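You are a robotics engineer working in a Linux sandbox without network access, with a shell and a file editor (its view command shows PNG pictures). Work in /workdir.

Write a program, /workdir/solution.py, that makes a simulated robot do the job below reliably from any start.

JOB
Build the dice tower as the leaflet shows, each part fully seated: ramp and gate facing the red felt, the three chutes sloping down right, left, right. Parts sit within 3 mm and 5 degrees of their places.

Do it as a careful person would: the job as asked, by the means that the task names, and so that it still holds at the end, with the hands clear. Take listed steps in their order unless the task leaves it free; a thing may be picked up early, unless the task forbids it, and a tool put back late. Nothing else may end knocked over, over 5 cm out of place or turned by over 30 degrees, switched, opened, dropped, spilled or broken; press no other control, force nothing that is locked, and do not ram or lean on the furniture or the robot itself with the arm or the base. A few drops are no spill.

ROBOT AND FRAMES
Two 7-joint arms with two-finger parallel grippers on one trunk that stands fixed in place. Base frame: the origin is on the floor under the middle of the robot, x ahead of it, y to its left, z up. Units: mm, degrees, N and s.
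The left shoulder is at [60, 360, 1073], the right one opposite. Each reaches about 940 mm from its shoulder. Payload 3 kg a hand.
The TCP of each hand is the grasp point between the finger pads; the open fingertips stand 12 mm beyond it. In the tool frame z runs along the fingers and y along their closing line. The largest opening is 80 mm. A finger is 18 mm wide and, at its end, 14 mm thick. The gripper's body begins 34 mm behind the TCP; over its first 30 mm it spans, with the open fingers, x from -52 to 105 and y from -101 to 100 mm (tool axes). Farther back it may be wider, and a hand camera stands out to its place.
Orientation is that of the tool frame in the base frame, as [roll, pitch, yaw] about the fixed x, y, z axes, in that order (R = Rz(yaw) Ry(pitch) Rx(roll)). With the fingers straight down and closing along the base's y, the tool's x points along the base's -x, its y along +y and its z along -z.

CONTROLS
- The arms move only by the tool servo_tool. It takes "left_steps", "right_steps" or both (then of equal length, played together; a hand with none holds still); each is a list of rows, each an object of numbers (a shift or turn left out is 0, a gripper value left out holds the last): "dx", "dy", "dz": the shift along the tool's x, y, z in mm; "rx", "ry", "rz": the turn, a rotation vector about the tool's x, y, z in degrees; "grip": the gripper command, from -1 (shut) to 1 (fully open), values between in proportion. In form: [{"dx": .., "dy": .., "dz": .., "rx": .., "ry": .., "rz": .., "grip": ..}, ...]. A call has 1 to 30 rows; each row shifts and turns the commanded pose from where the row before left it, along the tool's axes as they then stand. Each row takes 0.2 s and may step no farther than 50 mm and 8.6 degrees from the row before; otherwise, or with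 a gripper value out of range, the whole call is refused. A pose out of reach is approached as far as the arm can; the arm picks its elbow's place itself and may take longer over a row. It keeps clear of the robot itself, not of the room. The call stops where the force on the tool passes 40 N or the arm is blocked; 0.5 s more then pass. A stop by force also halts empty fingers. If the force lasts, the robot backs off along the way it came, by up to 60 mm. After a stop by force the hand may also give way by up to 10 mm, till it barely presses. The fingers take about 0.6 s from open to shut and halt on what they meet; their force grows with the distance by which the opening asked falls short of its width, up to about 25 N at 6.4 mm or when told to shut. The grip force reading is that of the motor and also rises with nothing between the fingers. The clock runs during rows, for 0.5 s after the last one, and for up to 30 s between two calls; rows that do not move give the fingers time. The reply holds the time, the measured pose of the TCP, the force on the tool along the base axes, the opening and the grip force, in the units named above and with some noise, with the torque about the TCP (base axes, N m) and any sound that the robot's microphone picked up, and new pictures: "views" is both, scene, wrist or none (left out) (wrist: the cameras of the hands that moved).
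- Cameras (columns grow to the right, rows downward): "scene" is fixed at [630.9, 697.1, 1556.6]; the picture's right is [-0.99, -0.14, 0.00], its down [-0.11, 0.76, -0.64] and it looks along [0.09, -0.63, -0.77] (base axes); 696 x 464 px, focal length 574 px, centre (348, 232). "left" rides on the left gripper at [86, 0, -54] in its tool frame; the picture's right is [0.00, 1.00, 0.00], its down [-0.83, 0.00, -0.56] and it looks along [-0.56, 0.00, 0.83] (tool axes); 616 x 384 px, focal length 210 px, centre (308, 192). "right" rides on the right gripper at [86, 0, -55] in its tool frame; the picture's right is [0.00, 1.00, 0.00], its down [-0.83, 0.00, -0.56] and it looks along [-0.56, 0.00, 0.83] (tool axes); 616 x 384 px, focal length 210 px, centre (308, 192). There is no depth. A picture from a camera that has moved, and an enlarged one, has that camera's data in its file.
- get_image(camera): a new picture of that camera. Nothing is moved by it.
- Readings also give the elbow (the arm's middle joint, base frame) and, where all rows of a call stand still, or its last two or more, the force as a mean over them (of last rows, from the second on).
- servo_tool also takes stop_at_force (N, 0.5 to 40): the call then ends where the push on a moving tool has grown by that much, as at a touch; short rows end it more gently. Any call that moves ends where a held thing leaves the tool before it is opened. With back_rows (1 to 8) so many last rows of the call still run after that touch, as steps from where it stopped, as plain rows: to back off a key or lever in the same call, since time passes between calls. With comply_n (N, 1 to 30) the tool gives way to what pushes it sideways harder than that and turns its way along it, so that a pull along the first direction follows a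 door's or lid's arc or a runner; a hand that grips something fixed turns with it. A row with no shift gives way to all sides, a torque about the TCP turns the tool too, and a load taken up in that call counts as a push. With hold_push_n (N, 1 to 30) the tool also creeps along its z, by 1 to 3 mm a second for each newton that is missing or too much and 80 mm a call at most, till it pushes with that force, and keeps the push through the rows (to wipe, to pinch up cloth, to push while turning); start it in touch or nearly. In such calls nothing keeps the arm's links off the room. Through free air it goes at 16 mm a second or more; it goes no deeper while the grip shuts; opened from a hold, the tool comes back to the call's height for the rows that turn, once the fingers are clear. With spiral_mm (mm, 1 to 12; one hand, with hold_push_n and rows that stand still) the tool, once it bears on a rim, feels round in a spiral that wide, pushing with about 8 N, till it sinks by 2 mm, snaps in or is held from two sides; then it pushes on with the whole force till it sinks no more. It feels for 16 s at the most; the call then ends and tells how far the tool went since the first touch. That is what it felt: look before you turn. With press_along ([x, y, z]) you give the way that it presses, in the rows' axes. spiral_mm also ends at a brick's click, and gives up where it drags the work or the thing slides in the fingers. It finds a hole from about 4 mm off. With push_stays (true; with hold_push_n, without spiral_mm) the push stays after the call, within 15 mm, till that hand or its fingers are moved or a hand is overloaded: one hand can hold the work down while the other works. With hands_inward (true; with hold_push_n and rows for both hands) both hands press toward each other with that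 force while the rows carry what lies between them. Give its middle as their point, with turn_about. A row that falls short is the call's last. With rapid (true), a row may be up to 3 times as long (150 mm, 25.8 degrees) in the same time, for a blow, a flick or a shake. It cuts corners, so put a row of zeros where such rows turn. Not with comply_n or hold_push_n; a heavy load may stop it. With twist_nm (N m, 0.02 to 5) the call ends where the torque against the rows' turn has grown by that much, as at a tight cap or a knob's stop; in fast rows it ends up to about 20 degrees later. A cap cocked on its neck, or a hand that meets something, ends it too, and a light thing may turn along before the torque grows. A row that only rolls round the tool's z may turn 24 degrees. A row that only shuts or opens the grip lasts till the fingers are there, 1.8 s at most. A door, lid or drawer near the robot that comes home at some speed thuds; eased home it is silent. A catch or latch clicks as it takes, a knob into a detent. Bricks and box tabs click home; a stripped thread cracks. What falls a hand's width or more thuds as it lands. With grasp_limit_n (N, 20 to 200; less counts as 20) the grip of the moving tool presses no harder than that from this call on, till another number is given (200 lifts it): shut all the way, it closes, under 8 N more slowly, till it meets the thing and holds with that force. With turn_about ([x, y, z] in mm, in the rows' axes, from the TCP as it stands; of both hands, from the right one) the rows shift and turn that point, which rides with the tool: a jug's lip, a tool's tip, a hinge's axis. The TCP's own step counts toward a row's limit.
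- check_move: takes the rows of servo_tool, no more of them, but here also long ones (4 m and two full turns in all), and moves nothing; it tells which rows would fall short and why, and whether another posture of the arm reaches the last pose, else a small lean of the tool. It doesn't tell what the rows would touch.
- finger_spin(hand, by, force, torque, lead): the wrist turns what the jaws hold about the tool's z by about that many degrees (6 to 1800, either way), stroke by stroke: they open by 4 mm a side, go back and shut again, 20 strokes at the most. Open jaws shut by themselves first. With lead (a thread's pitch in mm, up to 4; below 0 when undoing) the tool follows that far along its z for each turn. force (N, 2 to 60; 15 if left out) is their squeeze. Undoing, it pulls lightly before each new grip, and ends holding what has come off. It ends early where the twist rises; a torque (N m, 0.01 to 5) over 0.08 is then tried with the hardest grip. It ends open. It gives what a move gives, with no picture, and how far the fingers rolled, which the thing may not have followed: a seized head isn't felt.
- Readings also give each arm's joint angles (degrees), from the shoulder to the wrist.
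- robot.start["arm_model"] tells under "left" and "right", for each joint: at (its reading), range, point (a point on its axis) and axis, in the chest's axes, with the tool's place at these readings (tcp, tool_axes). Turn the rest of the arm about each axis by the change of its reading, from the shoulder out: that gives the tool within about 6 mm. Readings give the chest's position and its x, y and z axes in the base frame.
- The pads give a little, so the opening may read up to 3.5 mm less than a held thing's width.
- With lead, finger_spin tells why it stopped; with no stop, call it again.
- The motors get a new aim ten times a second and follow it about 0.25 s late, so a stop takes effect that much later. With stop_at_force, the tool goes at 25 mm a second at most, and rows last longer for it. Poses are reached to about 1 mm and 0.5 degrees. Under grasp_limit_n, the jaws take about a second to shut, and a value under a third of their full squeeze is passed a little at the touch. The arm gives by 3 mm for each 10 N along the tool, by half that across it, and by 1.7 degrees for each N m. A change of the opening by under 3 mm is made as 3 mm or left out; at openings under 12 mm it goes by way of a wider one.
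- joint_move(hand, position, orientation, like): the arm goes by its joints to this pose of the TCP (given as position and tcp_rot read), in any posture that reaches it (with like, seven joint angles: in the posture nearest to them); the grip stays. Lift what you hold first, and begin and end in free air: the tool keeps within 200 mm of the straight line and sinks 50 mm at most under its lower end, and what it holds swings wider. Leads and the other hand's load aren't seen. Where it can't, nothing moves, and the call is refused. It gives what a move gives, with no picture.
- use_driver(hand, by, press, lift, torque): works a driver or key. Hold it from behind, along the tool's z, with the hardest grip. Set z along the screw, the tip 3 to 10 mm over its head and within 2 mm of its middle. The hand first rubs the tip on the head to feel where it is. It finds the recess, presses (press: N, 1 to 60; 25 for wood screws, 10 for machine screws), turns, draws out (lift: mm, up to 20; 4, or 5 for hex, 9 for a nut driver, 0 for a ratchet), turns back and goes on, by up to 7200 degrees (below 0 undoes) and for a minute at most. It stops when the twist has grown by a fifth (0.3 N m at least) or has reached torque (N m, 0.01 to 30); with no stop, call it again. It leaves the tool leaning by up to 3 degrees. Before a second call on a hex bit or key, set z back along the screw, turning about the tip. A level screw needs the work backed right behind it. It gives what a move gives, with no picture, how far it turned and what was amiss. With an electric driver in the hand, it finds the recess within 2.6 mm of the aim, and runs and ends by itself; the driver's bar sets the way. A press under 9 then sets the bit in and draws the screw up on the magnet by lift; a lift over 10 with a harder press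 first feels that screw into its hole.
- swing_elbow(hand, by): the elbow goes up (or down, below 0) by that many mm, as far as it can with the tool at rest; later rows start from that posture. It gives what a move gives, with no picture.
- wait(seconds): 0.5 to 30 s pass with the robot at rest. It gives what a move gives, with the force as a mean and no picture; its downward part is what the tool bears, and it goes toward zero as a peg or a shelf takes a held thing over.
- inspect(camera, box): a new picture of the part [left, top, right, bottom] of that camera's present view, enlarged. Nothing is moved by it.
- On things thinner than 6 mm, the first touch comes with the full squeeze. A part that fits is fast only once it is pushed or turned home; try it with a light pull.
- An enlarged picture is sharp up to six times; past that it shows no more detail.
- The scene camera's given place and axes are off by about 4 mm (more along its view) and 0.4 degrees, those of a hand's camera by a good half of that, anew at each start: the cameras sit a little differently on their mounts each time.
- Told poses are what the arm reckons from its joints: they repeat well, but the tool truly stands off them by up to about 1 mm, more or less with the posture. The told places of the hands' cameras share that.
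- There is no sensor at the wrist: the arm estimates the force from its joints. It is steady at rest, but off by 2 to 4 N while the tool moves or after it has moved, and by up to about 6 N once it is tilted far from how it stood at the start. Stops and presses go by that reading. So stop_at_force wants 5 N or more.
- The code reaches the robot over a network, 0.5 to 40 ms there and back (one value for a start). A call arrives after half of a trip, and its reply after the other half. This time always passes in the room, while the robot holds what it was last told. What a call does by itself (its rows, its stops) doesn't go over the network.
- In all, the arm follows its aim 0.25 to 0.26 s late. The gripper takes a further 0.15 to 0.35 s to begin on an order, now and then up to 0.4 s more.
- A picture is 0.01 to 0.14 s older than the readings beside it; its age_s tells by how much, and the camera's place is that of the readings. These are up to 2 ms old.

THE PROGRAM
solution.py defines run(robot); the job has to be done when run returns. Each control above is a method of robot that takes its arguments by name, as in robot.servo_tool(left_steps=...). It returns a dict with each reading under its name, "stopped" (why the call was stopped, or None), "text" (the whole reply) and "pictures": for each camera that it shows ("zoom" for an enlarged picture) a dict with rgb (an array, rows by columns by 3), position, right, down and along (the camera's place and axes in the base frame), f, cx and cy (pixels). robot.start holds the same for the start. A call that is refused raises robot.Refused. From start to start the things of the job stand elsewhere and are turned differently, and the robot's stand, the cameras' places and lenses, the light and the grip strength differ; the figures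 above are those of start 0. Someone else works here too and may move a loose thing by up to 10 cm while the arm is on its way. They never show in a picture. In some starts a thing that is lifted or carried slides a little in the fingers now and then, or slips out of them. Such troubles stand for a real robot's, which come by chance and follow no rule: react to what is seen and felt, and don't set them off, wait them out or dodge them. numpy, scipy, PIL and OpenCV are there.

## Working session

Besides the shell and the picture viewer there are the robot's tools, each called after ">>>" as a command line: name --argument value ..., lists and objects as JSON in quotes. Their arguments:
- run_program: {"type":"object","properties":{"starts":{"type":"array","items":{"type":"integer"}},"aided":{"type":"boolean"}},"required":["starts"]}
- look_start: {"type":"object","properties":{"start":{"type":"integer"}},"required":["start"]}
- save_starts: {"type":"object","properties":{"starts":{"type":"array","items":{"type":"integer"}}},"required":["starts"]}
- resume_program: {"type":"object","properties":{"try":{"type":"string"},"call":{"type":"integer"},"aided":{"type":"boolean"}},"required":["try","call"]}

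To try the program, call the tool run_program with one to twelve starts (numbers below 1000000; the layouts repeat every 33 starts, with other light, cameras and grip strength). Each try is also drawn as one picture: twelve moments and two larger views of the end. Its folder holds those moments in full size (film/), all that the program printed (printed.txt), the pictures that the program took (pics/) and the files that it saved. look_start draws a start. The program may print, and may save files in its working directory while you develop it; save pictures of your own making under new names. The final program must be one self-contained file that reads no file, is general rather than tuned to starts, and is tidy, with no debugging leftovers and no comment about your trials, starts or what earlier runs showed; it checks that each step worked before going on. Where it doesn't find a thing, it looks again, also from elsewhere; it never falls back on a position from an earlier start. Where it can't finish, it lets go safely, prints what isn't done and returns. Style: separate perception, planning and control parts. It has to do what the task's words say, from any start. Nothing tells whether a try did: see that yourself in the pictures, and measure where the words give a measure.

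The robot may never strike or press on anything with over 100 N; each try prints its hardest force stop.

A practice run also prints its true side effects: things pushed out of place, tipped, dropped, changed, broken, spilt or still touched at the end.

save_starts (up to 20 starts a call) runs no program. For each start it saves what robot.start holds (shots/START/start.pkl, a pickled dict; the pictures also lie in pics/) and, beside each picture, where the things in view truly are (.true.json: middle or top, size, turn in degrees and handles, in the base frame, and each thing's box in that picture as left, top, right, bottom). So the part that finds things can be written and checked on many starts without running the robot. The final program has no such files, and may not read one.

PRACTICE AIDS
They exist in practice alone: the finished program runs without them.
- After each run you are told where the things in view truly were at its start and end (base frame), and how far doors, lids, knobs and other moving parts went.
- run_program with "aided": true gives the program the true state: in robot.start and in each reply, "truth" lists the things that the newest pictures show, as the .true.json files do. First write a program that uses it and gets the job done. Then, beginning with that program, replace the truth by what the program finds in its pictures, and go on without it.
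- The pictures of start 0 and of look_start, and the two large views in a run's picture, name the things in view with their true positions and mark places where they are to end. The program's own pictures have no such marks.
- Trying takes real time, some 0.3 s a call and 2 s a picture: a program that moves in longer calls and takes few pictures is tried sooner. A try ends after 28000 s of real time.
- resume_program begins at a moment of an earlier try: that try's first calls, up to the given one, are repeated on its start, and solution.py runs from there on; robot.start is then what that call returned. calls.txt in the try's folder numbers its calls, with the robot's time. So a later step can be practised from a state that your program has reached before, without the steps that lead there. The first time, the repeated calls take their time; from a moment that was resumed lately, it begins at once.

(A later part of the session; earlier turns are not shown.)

```bash
cd /workdir; ls; wc -l src/*.py solution.py; cat src/h_job.py
```

```text
pics
runs
shots
solution.py
src
src_016
start0
tmp
    96 src/a_geom.py
   384 src/b_kit.py
   292 src/c_see.py
   338 src/d_find.py
   100 src/e_arm.py
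   270 src/f_plan.py
   126 src/g_act.py
   350 src/h_job.py
    37 src/z_dev.py
  1978 solution.py
  3971 total
from g_act import *
#--


# ======================================================================================
# Control: the job
# ======================================================================================

# Where each camera looks from: its place relative to the board's middle, the hand's yaw and pitch.
STATIONS = {"left": [((-170, 190, 280), 0, 8), ((-10, 300, 270), -90, 15),
                     ((110, 130, 290), -170, 25), ((-170, 0, 210), 0, -15)],
            "right": [((-170, -170, 280), 0, 8), ((-40, -290, 270), 90, 15), ((60, -150, 290), 175, 25)]}
# Where else it looks from when something hasn't been found.
SEARCH_STATIONS = {"left": [((-260, 330, 260), -30, 8), ((60, 340, 260), -140, 20), ((-130, 110, 270), -120, 20)],
                   "right": [((-130, -60, 270), 130, 20), ((20, -340, 260), 130, 20), ((-260, -310, 260), 30, 8)]}
HOVER = SAG + 14
# Where a part is aimed, relative to its place, at each attempt to seat it.
ATTEMPTS = [(0, 0), (0, 0), (0, 0.6), (0, -0.6), (0.6, 0), (-0.6, 0), (0.6, 0.6), (-0.6, -0.6), (-0.6, 0.6), (0.6, -0.6)]
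MOST_SURVEYS, MOST_MISSES, MOST_TRANSFERS = 25, 5, 50


class Job:
    def __init__(self, robot):
        self.robot = robot
        self.arms = {hand: Arm(robot, hand) for hand in HANDS}
        self.world = World(None)
        self.planner = Planner(robot.start, self.world)
        self.busy = None
        self.calibrated, self.misses, self.transfers = False, 0, 0

    # ---- the whole job -----------------------------------------------------------------

    def build(self):
        """Builds the tower; returns whether a last look round has found it complete."""
        for _ in range(MOST_SURVEYS):
            try:
                self.survey()
                if len(self.world.built) == len(LEAFLET_STEPS):
                    return True
                while len(self.world.built) < len(LEAFLET_STEPS) and self.transfers < MOST_TRANSFERS:
                    self.next_move()
            except (Trouble, self.robot.Refused) as trouble:
                print("Looking again:", trouble)
                log("TROUBLE", trouble)
                self.let_go()
            if self.misses >= MOST_MISSES:
                break
        return False

    def next_move(self):
        choice = self.planner.next_transfer()
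        if choice is None:
            self.misses += 1
            self.planner.barred.clear()
            raise Trouble("no " + LEAFLET_STEPS[len(self.world.built)].label + " in sight and in reach")
        body, transfer = choice
        arm = self.use(transfer.hand)
        arm.raise_elbow()
        log(LEAFLET_STEPS[len(self.world.built)].label.upper(), body.shape.name, body, transfer.hand, "final" if transfer.final else "aside", transfer.grasp[:3, 3], "lean", round(lean_of(transfer.source @ transfer.grasp @ FINGERS_DOWN)), round(lean_of(transfer.target @ transfer.grasp @ FINGERS_DOWN)), "yaw", round(swing_and_spin(transfer.source @ transfer.grasp)[1]), round(swing_and_spin(transfer.target @ transfer.grasp)[1]))
        if self.in_reach(arm, body, transfer) and self.pick(arm, body, transfer):
            self.transfers += 1
            if transfer.final:
                self.seat(arm, LEAFLET_STEPS[len(self.world.built)], transfer.target)
            else:
                self.set_down(arm, transfer.target)
            self.world.adopt_seated()
            self.misses = 0

    def in_reach(self, arm, body, transfer):
        """Asks the arm whether it can make the transfer; if not, the planner is told which end fails."""
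        relief, way, here = travel_relief(self.world, body), [], arm.tool
        load = apply(inverse(transfer.grasp), body.shape.feet)
        for where, carrying in ((transfer.source, load[:0]), (transfer.target, load)):
            tool = where @ transfer.grasp
            above = shift(z=HOVER + 15) @ tool
            ways = [way + [joined(legs), tool] for legs in ways_over(relief, arm.reach, here, above, transfer.width, carrying)]
            way, here = next(filter(arm.can_follow, ways), None), tool
            if way is None:
                self.planner.barred.append((arm.hand, tool))
                return False
        return True

    # ---- getting about -----------------------------------------------------------------

    def try_travel(self, arm, goal, relief=None):
        """Moves the hand over everything to the goal. Returns whether the arm got there."""
        relief = relief or travel_relief(self.world, arm.held)
        for _ in range(3):
            ways = ways_over(relief, arm.reach, arm.tool, goal, arm.opening, arm.load)
            way = next((legs for legs in ways if arm.can_follow([joined(legs)])), None)
            if way is None:
                arm.raise_elbow()
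            elif not arm.follow(way, 25 if arm.held else 35):
                raise Trouble("the arm was stopped on its way")
            if np.all(np.less(gap(arm.tool, goal), (4, 3))):
                return True
        return False

    def travel(self, arm, goal):
        if not self.try_travel(arm, goal):
            self.planner.barred.append((arm.hand, goal))
            raise Trouble("the arm can't get there")

    def park(self, arm):
        """Brings the hand back beside the trunk, with the arm in an easy posture."""
        rest = tool_pose(arm.reach.shoulder + [370, 80 * arm.reach.side, 10])
        if gap(arm.tool, rest)[0] < 20:
            return
        arm.raise_elbow()
        if not self.try_travel(arm, rest):
            arm.follow([shift(z=max(rest[2, 3] + 40 - arm.tool[2, 3], 0)) @ arm.tool], 20)
        if np.abs(arm.joints[[0, 2]]).max() > 30 or gap(arm.tool, rest)[0] > 20:
            arm.unwind(rest)

    def use(self, hand):
        """Gets the other arm out of this one's way."""
        if self.busy != hand:
            self.park(self.arms[HANDS[1 - HANDS.index(hand)]])
            self.busy = hand
        return self.arms[hand]

    def let_go(self):
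        """Sets down what a hand still holds: at a free spot if it can get to one, else where it is."""
        arm = self.arms.get(self.busy)
        for tries_left in (3, 2, 1, 0):
            try:
                if arm and arm.held and tries_left:
                    arm.follow([shift(z=25) @ arm.tool], 5)
                    self.set_down(arm, self.planner.resting_place(arm.held, arm.hand, arm.grasp, arm.width))
                elif arm and arm.held:
                    height = arm.held.bottom - self.world.board.top
                    arm.follow([shift(z=-height) @ arm.tool], 4, stop_at_force=7)
                    self.release(arm)
            except (Trouble, self.robot.Refused) as trouble:
                print("While setting down:", trouble)
                log("TROUBLE2", trouble)

    def stand_clear(self):
        for arm in self.arms.values():
            try:
                self.park(arm)
            except (Trouble, self.robot.Refused) as trouble:
                print("The %s arm is not parked: %s" % (arm.hand, trouble))

    # ---- looking -----------------------------------------------------------------------

    def survey(self):
        """Looks from all round and finds the board, the base, what is built and the loose parts."""
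        world = self.world
        if world.board is None:
            self.find_the_board()
        pictures, details = self.go_round()
        balance_on_board(pictures, world)
        if not self.calibrated:
            find_board(pictures, world)
            balance_on_board(pictures, world)
        where = find_base(pictures, world)
        if where is None:
            self.misses += 1
            raise Trouble("the base is not in sight")
        if self.calibrated:
            move_together(world.tower[::-1], where)
        else:
            world.base = base = Body(BASE, where)
            self.calibrated = True
            score = fit([base], pictures + details, (), doubt(8, (0.3, 0.3, 8)), (5, 3, 1.5, 0.6, 0.6),
                [arm.camera for arm in self.arms.values()])
            find_board(pictures, world)
            world.board.pose[2, 3] = base.pose[2, 3] - 0.5
            world.leaflet = find_leaflet(pictures, world.board)
            log("calibrated", score, base, world.board, world.leaflet, *[arm.camera.mount[:3, 3] for arm in self.arms.values()])
        self.take_stock(pictures)

    def find_the_board(self):
        """Looks for the board from where the hands are; after a miss, from higher up and farther ahead."""
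        if self.misses:
            for arm in self.arms.values():
                arm.follow([tool_pose(arm.tool[:3, 3] + [15, 0, 30], pitch=-8 * self.misses)], 20)
        pictures = [arm.look() for arm in self.arms.values()]
        pictures.append(Picture(self.robot.get_image(camera="scene")["pictures"]["scene"], Camera()))
        for picture in pictures:
            balance_on_room(picture)
        self.world.board = find_board_roughly(pictures)
        if self.world.board is None:
            self.misses += 1
            raise Trouble("the work board is not in sight")

    def go_round(self):
        """Pictures from all stations and, till the cameras are calibrated, enlarged ones of the base."""
        world, pictures, details = self.world, [], []
        relief = survey_relief(world)
        aside = 25 * min(self.misses, 2) * turn("z", 130 * self.misses)[:3, 0] + 10 * min(self.misses, 3) * UP
        for hand in sorted(HANDS, key=lambda hand: hand != self.busy):
            arm = self.use(hand)
            self.try_travel(arm, clear_of(relief, arm.reach, arm.tool, arm.opening), relief)
            arm.open(FULL_OPENING)
            for lens, yaw, pitch in STATIONS[hand] + SEARCH_STATIONS[hand] * (self.misses > 0):
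                tool = arm.reach.viewpoint(world.board.middle + lens + aside, yaw, pitch)
                tool = clear_of(relief, arm.reach, tool, arm.opening)
                if not self.try_travel(arm, tool, relief):
                    self.park(arm)
                    self.try_travel(arm, tool, relief)
                pictures.append(arm.look())
                felt = None if self.calibrated else find_felt(pictures, world.board)
                if felt is not None:
                    details.append(arm.look(felt[:3, 3], 90))
        return pictures, details

    def take_stock(self, pictures):
        world = self.world
        coming = [Body(step.shape, world.place(step)) for step in LEAFLET_STEPS[len(world.built):][:1]]
        missing = [is_missing(body, pictures, world.tower + coming) for body in world.built]
        del world.built[(missing + [True]).index(True):]
        steps = LEAFLET_STEPS[len(world.built):]
        hints = [Body(step.shape, shift(z=rise) @ world.place(step))
                 for step in steps[:1] + steps[-1:] for rise in (0, step.entry / 2, step.entry)]
        world.loose = find_loose_parts([step.shape for step in steps], pictures, world, 120 + 40 * self.misses, hints) if steps else []
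        world.adopt_seated()
        log("stock", len(world.built), len(world.loose), world.base)

    def look_at_part(self, arm, body):
        """Corrects a loose part's pose from close by. Returns whether it lies the way round that was believed."""
        picture, believed = arm.look(body.middle, body.shape.radius + 6), body.pose
        score = fit([body], [picture], self.world.kit, doubt(2.5, 3), (3.5, 1.2, 0.5))
        log("  part", score, twist_between(believed, body.pose) * [1, 1, 1, 57.3, 57.3, 57.3])
        if score < 0.44:
            body.pose = believed
            raise Trouble("the %s is not where it was" % body.shape.name)
        scores = likenesses(body, [picture], self.world.kit)
        log("  ways", scores, body.lead)
        scores[0] += body.lead
        take_likeliest(body, scores)
        body.lead = scores.max() - np.sort(np.r_[0, scores])[-2]
        return scores.argmax() == 0

    def check_surroundings(self, arm):
        picture = arm.look()
        for body in besides(self.world.kit, arm.held):
            if is_missing(body, [picture], self.world.kit):
                raise Trouble("the %s has been moved" % body.shape.name)

    def look_at_hand(self, arm, picture=None):
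        """Measures how the held part sits in the fingers. Returns whether it could be made out."""
        picture = picture or arm.look(arm.held.middle - SAG / 2 * UP, arm.held.shape.radius + 12)
        seen = find_in_hand(arm.held, picture, self.world.tower)
        arm.grasp = inverse(arm.held.pose) @ arm.tool
        return seen

    def look_at_joint(self, arm, step, radius):
        """Measures the held part and the place for it in one picture."""
        picture = arm.look((arm.held.middle + self.world.place(step)[:3, 3]) / 2, radius)
        if not self.look_at_hand(arm, picture):
            raise Trouble("the held %s can't be made out" % arm.held.shape.name)
        if not find_tower_again(self.world, picture):
            raise Trouble("the base is not where it was")

    # ---- handling ----------------------------------------------------------------------

    def pick(self, arm, body, transfer):
        """Takes the part and lifts it a little. Returns False if a close look calls for another plan."""
        world = self.world
        body.pose = transfer.source
        relief = Relief(world.board, world.things(body), body)
        tool = body.pose @ transfer.grasp
        above = body.top - tool[2, 3] + 34
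        opening = roomy_opening(relief, tool, transfer.width)
        self.travel(arm, drawn_out(tool, above))
        arm.open(opening)
        self.check_surroundings(arm)
        if not self.look_at_part(arm, body):
            return False
        tool = body.pose @ transfer.grasp
        tool = shift(z=np.clip(-grip_room(relief, tool[None], np.array([transfer.width]), FINGER_SLACK)[0], 0, 5)) @ tool
        arm.follow([drawn_out(tool, above - 8), tool], 5, stop_at_force=9)
        if gap(arm.tool, tool)[0] < 5.5 and arm.close_on(body, transfer.width):
            arm.follow([shift(z=HOVER) @ arm.tool], 6)
            if not self.look_at_hand(arm):
                raise Trouble("the held %s can't be made out" % body.shape.name)
            return True
        arm.open(opening)
        arm.follow([drawn_out(arm.tool, above)], 6)
        self.planner.barred.append((arm.hand, tool))
        raise Trouble("the fingers didn't get hold of the %s" % body.shape.name)

    def seat(self, arm, step, target):
        """Lowers the held part into its place in the tower, and lets go once it is down."""
        world, body = self.world, arm.held
        twin = inverse(world.place(step)) @ target

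        def tool_at(height):
            return world.aim(step) @ shift(*aside, height) @ twin @ arm.grasp

        for aside in ATTEMPTS:
            for _ in range(4):
                self.travel(arm, tool_at(step.entry + HOVER))
                self.look_at_joint(arm, step, 66)
                if not self.has_room(arm, world.aim(step) @ twin):
                    raise Trouble("the %s has shifted too far in the fingers" % body.shape.name)
                if np.all(np.less(gap(arm.tool, tool_at(step.entry + HOVER)), (8, 6))):
                    break
            arm.follow([tool_at(step.entry + 12), tool_at(step.entry + 4)], 4, stop_at_force=9)
            self.look_at_joint(arm, step, 52)
            if np.any(np.greater(gap(arm.tool, tool_at(step.entry + 4)), (3, 3))):
                arm.follow([shift(z=HOVER) @ arm.tool], 5)
                continue
            arm.follow([tool_at(step.entry + 1.2), tool_at(-0.8)], 1.6, stop_at_force=8)
            log("  seat", aside, world.offset(body, step)[:3, 3], yaw_of(world.offset(body, step)), lean_of(world.offset(body, step)))
            if world.offset(body, step)[2, 3] < 1.5:
                self.release(arm)
                picture = arm.look(body.middle, 55)
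                find_tower_again(world, picture)
                if fit([body], [picture], world.kit, doubt(2, 2.5), (3, 1, 0.4)) < 0.4:
                    raise Trouble("the %s doesn't show in its place" % step.label)
                log("  placed", match_score([body], [picture], world.kit)[0], world.offset(body, step)[:3, 3], yaw_of(world.offset(body, step)), lean_of(world.offset(body, step)))
                return
            arm.follow([shift(z=step.entry + HOVER - world.offset(body, step)[2, 3]) @ arm.tool], 4)
        raise Trouble("the %s doesn't go in" % step.label)

    def has_room(self, arm, target):
        """Whether the hand has room at the target with the part as it now sits in the fingers."""
        relief = Relief(self.world.board, self.world.things(arm.held), Body(arm.held.shape, target))
        tool = (target @ arm.grasp)[None]
        return grip_room(relief, tool, np.array([arm.width]), 3)[0] > -4 and arm.reach.posture(tool).strain[0] < 1.15

    def set_down(self, arm, target):
        """Sets the held part down on the board and lets go."""
        body = arm.held
        self.travel(arm, shift(z=HOVER) @ target @ arm.grasp)
        self.look_at_hand(arm)
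        if not self.has_room(arm, target):
            target = self.planner.resting_place(body, arm.hand, arm.grasp, arm.width)
            self.travel(arm, shift(z=HOVER) @ target @ arm.grasp)
        if arm.follow([shift(z=12) @ target @ arm.grasp, shift(z=4) @ target @ arm.grasp], 4, stop_at_force=9):
            arm.follow([shift(z=-1.5) @ target @ arm.grasp], 1.6, stop_at_force=7)
        self.release(arm)
        self.look_at_part(arm, body)

    def release(self, arm):
        body, relief = arm.held, Relief(self.world.board, self.world.things(arm.held), arm.held)
        arm.open(roomy_opening(relief, arm.tool, arm.width))
        arm.follow([drawn_out(arm.tool, body.top - arm.tool[2, 3] + 32)], 6)


def run(robot):
    job = Job(robot)
    done = job.build()
    if job.world.board is not None:
        job.stand_clear()
    if not done:
        print("Not done:", ", ".join(step.label for step in LEAFLET_STEPS[len(job.world.built):]) or "the last check")
```

```bash
cd /workdir; cat src/a_geom.py src/b_kit.py
```

```text
import itertools

import cv2
import numpy as np
from scipy import ndimage
from scipy.linalg import block_diag
from scipy.spatial import ConvexHull
from scipy.spatial.transform import Rotation, Slerp

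# ======================================================================================
# Geometry: poses are 4 x 4 matrices in mm, angles are in degrees
# ======================================================================================

UP = np.array([0.0, 0.0, 1.0])


def turn(axis, degrees):
    """Pose that turns about the x, y or z axis."""
    return pose(Rotation.from_euler(axis, degrees, degrees=True).as_matrix())


def shift(x=0.0, y=0.0, z=0.0):
    return pose(position=(x, y, z))


def pose(rotation=np.eye(3), position=(0, 0, 0)):
    result = np.eye(4)
    result[:3, :3], result[:3, 3] = rotation, position
    return result


def inverse(T):
    return np.linalg.inv(T)


def apply(T, points):
    return np.asarray(points, float) @ T[:3, :3].T + T[:3, 3]


def nudged(T, twist):
    """T shifted by twist[:3] and turned about its own origin by twist[3:] (radians)."""
    return pose((Rotation.from_rotvec(twist[3:]) * Rotation.from_matrix(T[:3, :3])).as_matrix(), T[:3, 3] + twist[:3])


def twist_between(A, B):
    """The twist for which nudged(A, twist) is B."""
    return np.r_[B[:3, 3] - A[:3, 3], Rotation.from_matrix(B[:3, :3] @ A[:3, :3].T).as_rotvec()]


def gap(A, B):
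    """Distance and angle between two poses."""
    twist = twist_between(A, B)
    return np.linalg.norm(twist[:3]), np.degrees(np.linalg.norm(twist[3:]))


def joined(legs):
    """One string of poses from legs that are poses or strings of poses."""
    return np.concatenate([np.reshape(leg, (-1, 4, 4)) for leg in legs])


def evenly(way, step, step_turn):
    """Poses along a way after its first, none more than so many mm and degrees from the one before."""
    steps = np.cumsum([0] + [max(*np.divide(gap(A, B), (step, step_turn)), 1e-6) for A, B in zip(way, way[1:])])
    marks = np.linspace(0, steps[-1], int(steps[-1]) + 2)[1:]
    rotations = Slerp(steps, Rotation.from_matrix(way[:, :3, :3]))(marks).as_matrix()
    positions = np.transpose([np.interp(marks, steps, way[:, axis, 3]) for axis in range(3)])
    return list(map(pose, rotations, positions))


def yaw_of(T):
    return np.degrees(np.arctan2(T[1, 0] - T[0, 1], T[0, 0] + T[1, 1]))


def lean_of(T):
    return np.degrees(np.arccos(np.clip(T[2, 2], -1, 1)))


def levelled(T):
    return shift(*T[:3, 3]) @ turn("z", yaw_of(T))


def unit(vectors):
    return vectors / np.maximum(np.linalg.norm(vectors, axis=-1, keepdims=True), 1e-9)


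def wrap(degrees):
    return (degrees + 180) % 360 - 180


def log(*items):  # DEV
    def show(x):  # DEV
        if hasattr(x, "pose"):  # DEV
            return f"[{x.middle[0]:.1f} {x.middle[1]:.1f} {x.middle[2]:.1f} y{yaw_of(x.pose):.1f} l{lean_of(x.pose):.1f}]"  # DEV
        return str(np.round(x, 2).tolist()).replace(",", "") if isinstance(x, (np.ndarray, float, np.floating, tuple)) else str(x)  # DEV
    LOG.append(" ".join(map(show, items)))  # DEV
LOG = []  # DEV
from a_geom import *
#--


# ======================================================================================
# The kit: every thing is a union of convex blocks. Its origin is the middle of its
# underside; seen from the felt, x points right and y away.
# ======================================================================================

def box(x, y, z):
    return np.array(list(itertools.product(x, y, z)), float)


def bar(section, x):
    """A (y, z) section drawn out along x."""
    return np.array([(end, y, z) for end in x for y, z in section], float)


def mirrored(block):
    return [block, block * [-1, 1, 1]]


def around(block, quarters=range(4)):
    return [apply(turn("z", 90 * quarter), block) for quarter in quarters]


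class Blocks:
    """Convex blocks that points and rays can be tested against."""

    def __init__(self, blocks):
        self.blocks = blocks
        self.faces = [np.unique(ConvexHull(block).equations.round(5) + 0.0, axis=0) for block in blocks]
        most = max(len(faces) for faces in self.faces)
        self.planes = np.array([np.resize(faces, (most, 4)) for faces in self.faces], np.float32)
        corners = np.vstack(blocks)
        self.corners = corners[ConvexHull(corners).vertices]
        self.middle = (corners.min(0) + corners.max(0)) / 2
        self.size = np.ptp(corners, axis=0)
        self.radius = np.linalg.norm(corners - self.middle, axis=1).max()

    def outside(self, points):
        """Roughly how far points lie outside; below zero inside."""
        return (np.tensordot(points, self.planes[..., :3], (-1, -1)) + self.planes[..., 3]).max(-1).min(-1)

    def cast(self, origin, rays):
        """Distance, surface normal and block number where each ray first hits."""
        slope = np.tensordot(self.planes[..., :3], rays.astype(np.float32), (-1, -1))
        slope[np.abs(slope) < 1e-7] = 1e-7
        reach = -(self.planes[..., :3] @ origin + self.planes[..., 3]).astype(np.float32)[..., None] / slope
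        entries = np.where(slope < 0, reach, -np.inf)
        entry = entries.max(1)
        entry[(entry >= np.where(slope > 0, reach, np.inf).min(1)) | (entry <= 0)] = np.inf
        block, ray = entry.argmin(0), np.arange(len(rays))
        return entry[block, ray], self.planes[block, entries[block, :, ray].argmax(1), :3], block


class Shape(Blocks):
    """A thing's blocks, with points along its edges, inside it (core) and just round it (halo).

    colour: one name, or one for each block. folds: how many turns about z leave it the same.
    pinches: (closing axis, middle of the pads, width, cost) of the ways in which it may be held.
    """

    def __init__(self, name, colour, blocks, folds=1, pinches=(), spacing=2.5):
        super().__init__(blocks)
        self.name, self.folds, self.pinches = name, folds, pinches
        self.paint = [colour] * len(blocks) if isinstance(colour, str) else colour
        self.colour = self.paint[0]
        self.edges, self.tangents = self._edge_points(spacing)
        self.twins = [turn("z", 360 / folds * k) for k in range(folds)]
        self.hull = Blocks([self.corners])
        cloud = self.middle + np.random.default_rng(0).uniform(-1, 1, (6000, 3)) * (self.size / 2 + 8)
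        rim = self.edges[self.hull.outside(self.edges) > -0.1]
        self.feet = np.vstack([self.corners, rim[::len(rim) // 80 + 1]])
        self.core = cloud[self.outside(cloud) < -1][:200]
        self.halo = cloud[np.abs(self.hull.outside(cloud) - 5) < 3][:200]

    def _edge_points(self, spacing):
        points, tangents = [], []
        for block, faces in zip(self.blocks, self.faces):
            on_face = np.abs(block @ faces[:, :3].T + faces[:, 3]) < 0.01
            for i, j in itertools.combinations(range(len(block)), 2):
                length = np.linalg.norm(block[j] - block[i])
                if (on_face[i] & on_face[j]).sum() >= 2 and length > 3:
                    count = max(int(length / spacing), 1)
                    points += [block[i] + (block[j] - block[i]) * (k + 0.5) / count for k in range(count)]
                    tangents += [(block[j] - block[i]) / length] * count
        points, tangents = np.array(points), np.array(tangents)
        across = unit(np.cross(tangents, [0.31, 0.57, 0.76]))
        angles = np.linspace(0, 2 * np.pi, 48, endpoint=False)
        filled = np.mean([self.outside(points + 0.1 * (np.cos(a) * across + np.sin(a) * np.cross(tangents, across)))
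                          < 1e-3 for a in angles], axis=0)
        crease = np.flatnonzero((np.abs(filled - 0.5) > 0.05) & (filled < 0.95))
        crease = crease[np.unique(points[crease].round(1), axis=0, return_index=True)[1]]
        return points[crease], tangents[crease]

    def rests(self, tipping=5):
        """The ways in which it can lie on a level top and bear a tilt of so many degrees, its middle over the origin."""
        poses, weight = {}, self.core.mean(0)
        for *normal, offset in self.hull.faces[0]:
            lying = pose(Rotation.align_vectors([-UP], [normal])[0].as_matrix())
            lying = shift(*-apply(lying, self.middle)[:2], -offset) @ lying
            corners, centre = apply(lying, self.corners), apply(lying, weight)
            sides = ConvexHull(corners[corners[:, 2] < 0.05, :2]).equations
            if -(sides @ [*centre[:2], 1]).max() > centre[2] * np.tan(np.radians(tipping)):
                poses[max(tuple((twin[:3, :3] @ normal).round(1)) for twin in self.twins)] = lying
        return list(poses.values())


OUTER, BORE, SOCKET, SOCKET_DEPTH, LIP_HEIGHT = 28.0, 23.0, 26.4, 6.3, 6.0
FLOOR, TOWER_Y, SLOT_Y, SLOT_TOP = 4.2, 47.4, -72.95, 21.5
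BOARD_SIZE = (550.0, 320.0, 9.0)
LOW_RING_PINCHES = {13: 0, 16: 0.7, 7: 1.5, 21: 5, -2: 8, 26: 10}


def lip(z):
    """One side of the chamfered lip that the next ring slips over."""
    section = [(BORE, 0), (25.3, 0), (25.3, LIP_HEIGHT - 1.9), (24.05, LIP_HEIGHT), (BORE, LIP_HEIGHT)]
    return np.array([(side * y, y, z + rise) for side in (-1, 1) for y, rise in section])


def walls(height, quarters=range(4)):
    return (around(box((-OUTER, OUTER), (BORE, OUTER), (SOCKET_DEPTH, height)), quarters)
            + around(box((-OUTER, OUTER), (SOCKET, OUTER), (0, SOCKET_DEPTH)), quarters))


def ring_pinches(costs):
    """Pinches across a ring at these heights, each with its cost."""
    return [(axis, np.r_[np.roll([0, aside], axis), z], 2 * OUTER, cost + abs(aside) / 8)
            for axis in (0, 1) for z, cost in costs.items() for aside in (0, -12, 12)]


def make_base():
    blocks = [box((-36.9, 36.9), (-82.4, 82.4), (0.2, FLOOR - 0.2))]
    blocks += mirrored(box((29.6, 36.9), (-63.4, 14.05), (2, 18.95)))
    blocks += mirrored(box((29.6, 36.9), (-82.4, -63.4), (2, 20.9)))
    for side in (-1, 1):
        jamb = [(4.35, 2), (9.45, 2), (9.45, SLOT_TOP), (5.95, SLOT_TOP), (4.35, SLOT_TOP - 2.1)]
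        blocks += mirrored(bar([(SLOT_Y + side * y, z) for y, z in jamb], (22, 29.6)))
    stub = lip(FLOOR) * [1, -1, 1]
    stub[:5, 0] = 16.9
    for block in around(lip(FLOOR), (0, 1, 3)) + mirrored(stub):
        block[block[:, 2] == FLOOR, 2] -= 0.2
        blocks.append(block + [0, TOWER_Y, 0])
    felt = box((-29, 29), (-64.4, 17.3), (FLOOR - 0.2, FLOOR + 0.3))
    return Shape("base", ["grey"] * len(blocks) + ["red"], blocks + [felt], spacing=3)


def make_gatehouse():
    front = (-OUTER, -BORE)
    blocks = walls(51, (0, 1, 3)) + around(lip(51)) + [box((-17, 17), front, (35, 51))]
    blocks += mirrored(box((17, OUTER), front, (SOCKET_DEPTH, 51)))
    blocks += mirrored(box((17, OUTER), (-OUTER, -SOCKET), (0, SOCKET_DEPTH)))
    blocks += mirrored(np.array([(x, y, z) for y in front for x, z in ((17, 24.5), (17, 35), (7, 35))]))
    pinches = [pinch for pinch in ring_pinches({42: 0, 33: 0.7, 14: 2.5}) if pinch[0] == 0 or pinch[1][2] > 40]
    return Shape("gatehouse", "grey", blocks, 1, pinches)


def make_chute():
    slope = bar([(BORE, 23.1), (-1.1, 8.9), (-1.1, 7.5), (BORE, 7.5)], (-BORE, BORE))
    return Shape("chute", "orange", walls(18) + around(lip(18)) + around(slope, [1]), 1, ring_pinches(LOW_RING_PINCHES))


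def make_crown():
    blocks = walls(18)
    for span in ((-OUTER, -16.1), (-5.9, 5.9), (16.1, OUTER)):
        blocks += around(box(span, (BORE, OUTER), (18, 26)))
    return Shape("crown", "purple", blocks, 4, ring_pinches(LOW_RING_PINCHES))


def make_fence():
    blocks = [np.vstack([box((-29, 29), (-4, 4), (1.2, 21.9)), box((-27.8, 27.8), (-2.8, 2.8), [0])])]
    for span in ((3.05, 13), (19.1, 29)):
        blocks += mirrored(box(span, (-4, 4), (21.9, 28.8)))
    pinches = [(0, (0, y, z), 58.0, max(z - 27, 0) / 3 + abs(y) / 4)
               for z in (16, 23, 28, 30) for y in (0, -7, 7, -8.5, 8.5)]
    return Shape("fence", "purple", blocks, 2, pinches + [(1, (x, 0, 16), 8.0, 1) for x in (0, -15, 15)], spacing=2)


def make_ramp():
    wedge = bar([(-22.5, 0), (22.5, 0), (22.5, 32), (15, 32), (-22.5, 1.9)], (-22.5, 22.5))
    pinches = [(0, (0, y, z), 45.0, 0.7 * rank)
               for rank, (y, z) in enumerate(((10, 17.5), (12, 20), (8, 12), (12, 13), (0, 9), (15, 26)))]
    pinches += [(2, (x, y, 16), 32.0, 2) for x in (-12, 0, 12) for y in (10, 14)]
    return Shape("ramp", "orange", [wedge], 1, pinches, spacing=1.5)


def make_board():
    half_x, half_y, thickness = BOARD_SIZE[0] / 2, BOARD_SIZE[1] / 2, BOARD_SIZE[2]
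    mat = box((6.2 - half_x, half_x - 6.2), (6.2 - half_y, half_y - 6.2), (-0.3, 0))
    return Shape("board", "green", [mat], 2, spacing=thickness)


BASE, BOARD, RAMP, GATEHOUSE = make_base(), make_board(), make_ramp(), make_gatehouse()
CHUTE, CROWN, FENCE = make_chute(), make_crown(), make_fence()
STOREY = Shape("storey", "grey", walls(30) + around(lip(30)), 4, ring_pinches({18: 0, 11: 1.5, 27: 3, 4: 4}))
FELT = Blocks(BASE.blocks[-1:])


class Step:
    """One step of the leaflet: a part and its place on the base.

    entry: how deep it slides in. back: how far it is aimed behind its place.
    play: by how many mm and degrees it may be aimed off the part below; None if it goes on the base alone.
    """

    def __init__(self, label, shape, y, z, entry=LIP_HEIGHT, yaw=0, play=0.6, back=0.0):
        self.label, self.shape, self.entry, self.play, self.back = label, shape, entry, play, back
        self.place = shift(0, y, FLOOR + z) @ turn("z", yaw)


LEAFLET_STEPS = [
    Step("ramp", RAMP, TOWER_Y, 0, play=None),
    Step("gatehouse", GATEHOUSE, TOWER_Y, 0, entry=32 - SOCKET_DEPTH, play=0, back=0.5),
    Step("first chute", CHUTE, TOWER_Y, 51),
    Step("first storey", STOREY, TOWER_Y, 69),
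    Step("second chute", CHUTE, TOWER_Y, 99, yaw=180),
    Step("second storey", STOREY, TOWER_Y, 117),
    Step("third chute", CHUTE, TOWER_Y, 147),
    Step("crown", CROWN, TOWER_Y, 165),
    Step("fence", FENCE, SLOT_Y, 0, entry=SLOT_TOP - FLOOR, play=None),
]


class Body:
    """A shape at a pose in the robot's base frame."""

    def __init__(self, shape, where):
        self.shape, self.pose = shape, where
        self.lead = 1.0  # by how much this pose has beaten its look-alikes

    @property
    def middle(self):
        return apply(self.pose, self.shape.middle)

    @property
    def top(self):
        return apply(self.pose, self.shape.corners)[:, 2].max()

    @property
    def bottom(self):
        return apply(self.pose, self.shape.corners)[:, 2].min()

    def cast(self, origin, rays):
        distance, normal, block = self.shape.cast(apply(inverse(self.pose), origin), rays @ self.pose[:3, :3])
        return distance, normal @ self.pose[:3, :3].T, block

    def bears(self, other):
        """Whether the other body lies on this one."""
        sunk = apply(inverse(self.pose) @ shift(z=-5) @ other.pose, other.shape.feet)
        return other.middle[2] > self.middle[2] + 3 and self.shape.hull.outside(sunk).min() < -1.5

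    def hides(self, origin, points):
        """Which points lie behind this body, seen from the origin."""
        rays = unit(points - origin)
        near = np.linalg.norm(np.cross(rays, self.middle - origin), axis=1) < self.shape.radius
        hidden = np.zeros(len(points), bool)
        if near.any():
            hidden[near] = self.cast(origin, rays[near])[0] < np.linalg.norm(points[near] - origin, axis=1) - 1
        return hidden


def besides(bodies, *left_out):
    return [body for body in bodies if body is not None and body not in left_out]


# The hand, in the tool frame, as boxes ((x), (y), (z)). A finger's y counts from its pad.
FINGER = [((-9, 9), (0, 15), (-5.5, 10.5)), ((-6, 6), (0, 15), (10.5, 12.5)),
          ((-10, 10), (8, 22), (-14, -5.5)), ((-10.5, 10.5), (11, 26.5), (-34, -14))]
PALM = [((-18, 18), (-103, 103), (-45, -34)), ((-24, 24), (-104, 104), (-70, -45)),
        ((-31, 31), (-104, 104), (-110, -70)), ((-52, -28), (-17, 17), (-81, -42)),
        ((74, 110), (-14, 14), (-82, -46)), ((28, 80), (-8, 8), (-98, -62)),
        ((-48, 48), (-100, 100), (-150, -110))]
PAD_MIDDLE = 3.5
LENS = pose([[0, -0.8266, -0.5628], [1, 0, 0], [0, -0.5628, 0.8266]], (85.7, 0, -54.6))


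def hand_boxes(opening):
    """The corners of the fingers' boxes, then of the palm's."""
    finger = [box(*spans) + [0, opening / 2, 0] for spans in FINGER]
    return finger + [block * [1, -1, 1] for block in finger] + [box(*spans) for spans in PALM]


def drawn_out(tools, distance):
    """The tool moved the steepest way in which its fingers can slide off what is between them."""
    drawn = tools.copy()
    drawn[..., :3, 3] += distance * unit(UP - tools[..., :3, 1] * tools[..., 2:3, 1])
    return drawn


# ======================================================================================
# What is known of the table
# ======================================================================================

class World:
    """The board, the leaflet, the base with the parts built on it, and the loose parts."""

    def __init__(self, board):
        self.board, self.leaflet, self.base = board, None, None
        self.built, self.loose = [], []

    @property
    def tower(self):
        """The base and what is built on it, topmost first."""
        return besides(self.built[::-1] + [self.base])

    @property
    def kit(self):
        return self.tower + self.loose

    @property
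    def height(self):
        return max(body.top for body in self.tower)

    def things(self, *without):
        return besides([self.leaflet] + self.kit, *without)

    def place(self, step):
        return self.base.pose @ step.place

    def offset(self, body, step):
        """The body's pose relative to its place in that step."""
        offsets = [inverse(self.place(step)) @ body.pose @ twin for twin in body.shape.twins]
        return max(offsets, key=np.trace)

    def aim(self, step):
        """Where the next part is to go: as near to its place as the part below allows."""
        if step.play is None:
            return self.place(step)
        below = LEAFLET_STEPS[len(self.built) - 1]
        offset = below.place @ self.offset(self.built[-1], below) @ inverse(below.place)
        astray = np.r_[(apply(offset, step.place[:3, 3]) - step.place[:3, 3])[:2], yaw_of(offset)]
        x, y, yaw = astray - astray.clip(-step.play, step.play)
        return self.base.pose @ shift(x, y + step.back) @ step.place @ turn("z", yaw)

    def adopt_seated(self):
        """Counts as built the loose parts that sit in their places, in the leaflet's order."""
        for step in LEAFLET_STEPS[len(self.built):]:
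            for body in self.loose:
                offset = self.offset(body, step)
                if (body.shape is step.shape and np.hypot(*offset[:2, 3]) < 2.7 and abs(offset[2, 3]) < 1.6
                        and gap(offset, np.eye(4))[1] < 4):
                    body.pose = self.place(step) @ shift(*offset[:2, 3]) @ turn("z", yaw_of(offset))
                    self.loose.remove(body)
                    self.built.append(body)
                    break
            else:
                return

    def beyond(self, points):
        """How far points lie outside the board, seen from above; below zero inside."""
        return (np.abs(apply(inverse(self.board.pose), points)[..., :2]) - np.array(BOARD_SIZE[:2]) / 2).max(-1)


class Relief:
    """The height of the table and of whatever stands on it, millimetre by millimetre."""

    HALF = np.array([500, 600])

    def __init__(self, board, bodies, covered=None):
        """What the body `covered` would cover is left out: the hand that holds it can't touch that."""
        self.low, table = board.pose[:2, 3] - self.HALF, board.pose[2, 3] - BOARD_SIZE[2]
        self.heights = np.full(2 * self.HALF, table, np.float32)
        blocks = [apply(board.pose, box(*[(-size / 2, size / 2) for size in BOARD_SIZE[:2]], [0]))]
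        blocks += [apply(body.pose, block) for body in bodies for block in body.shape.blocks]
        for block in sorted(blocks, key=lambda block: block[:, 2].max()):
            self._paint(block, max(block[:, 2].max(), table))
        if covered is not None:
            self._paint(apply(covered.pose, covered.shape.corners), table)
        self._widened = {}

    def _paint(self, corners, height):
        outline = cv2.convexHull(((corners[:, :2] - self.low)[:, ::-1] * 16).round().astype(np.int32))
        cv2.fillConvexPoly(self.heights, outline, float(height), shift=4)

    def cells(self, points):
        cells = (points[..., :2] - self.low + 0.5).astype(int).clip(0, 2 * self.HALF - 1)
        return cells[..., 0], cells[..., 1]

    def headroom(self, points, margin=(0, 0.0)):
        """For each set of points, how far it could sink and keep a margin (sideways, upward) from everything."""
        if margin not in self._widened:
            self._widened[margin] = cv2.dilate(self.heights, np.ones((2 * margin[0] + 1,) * 2)) + margin[1]
        return (points[..., 2] - self._widened[margin][self.cells(points)]).min(-1)
```

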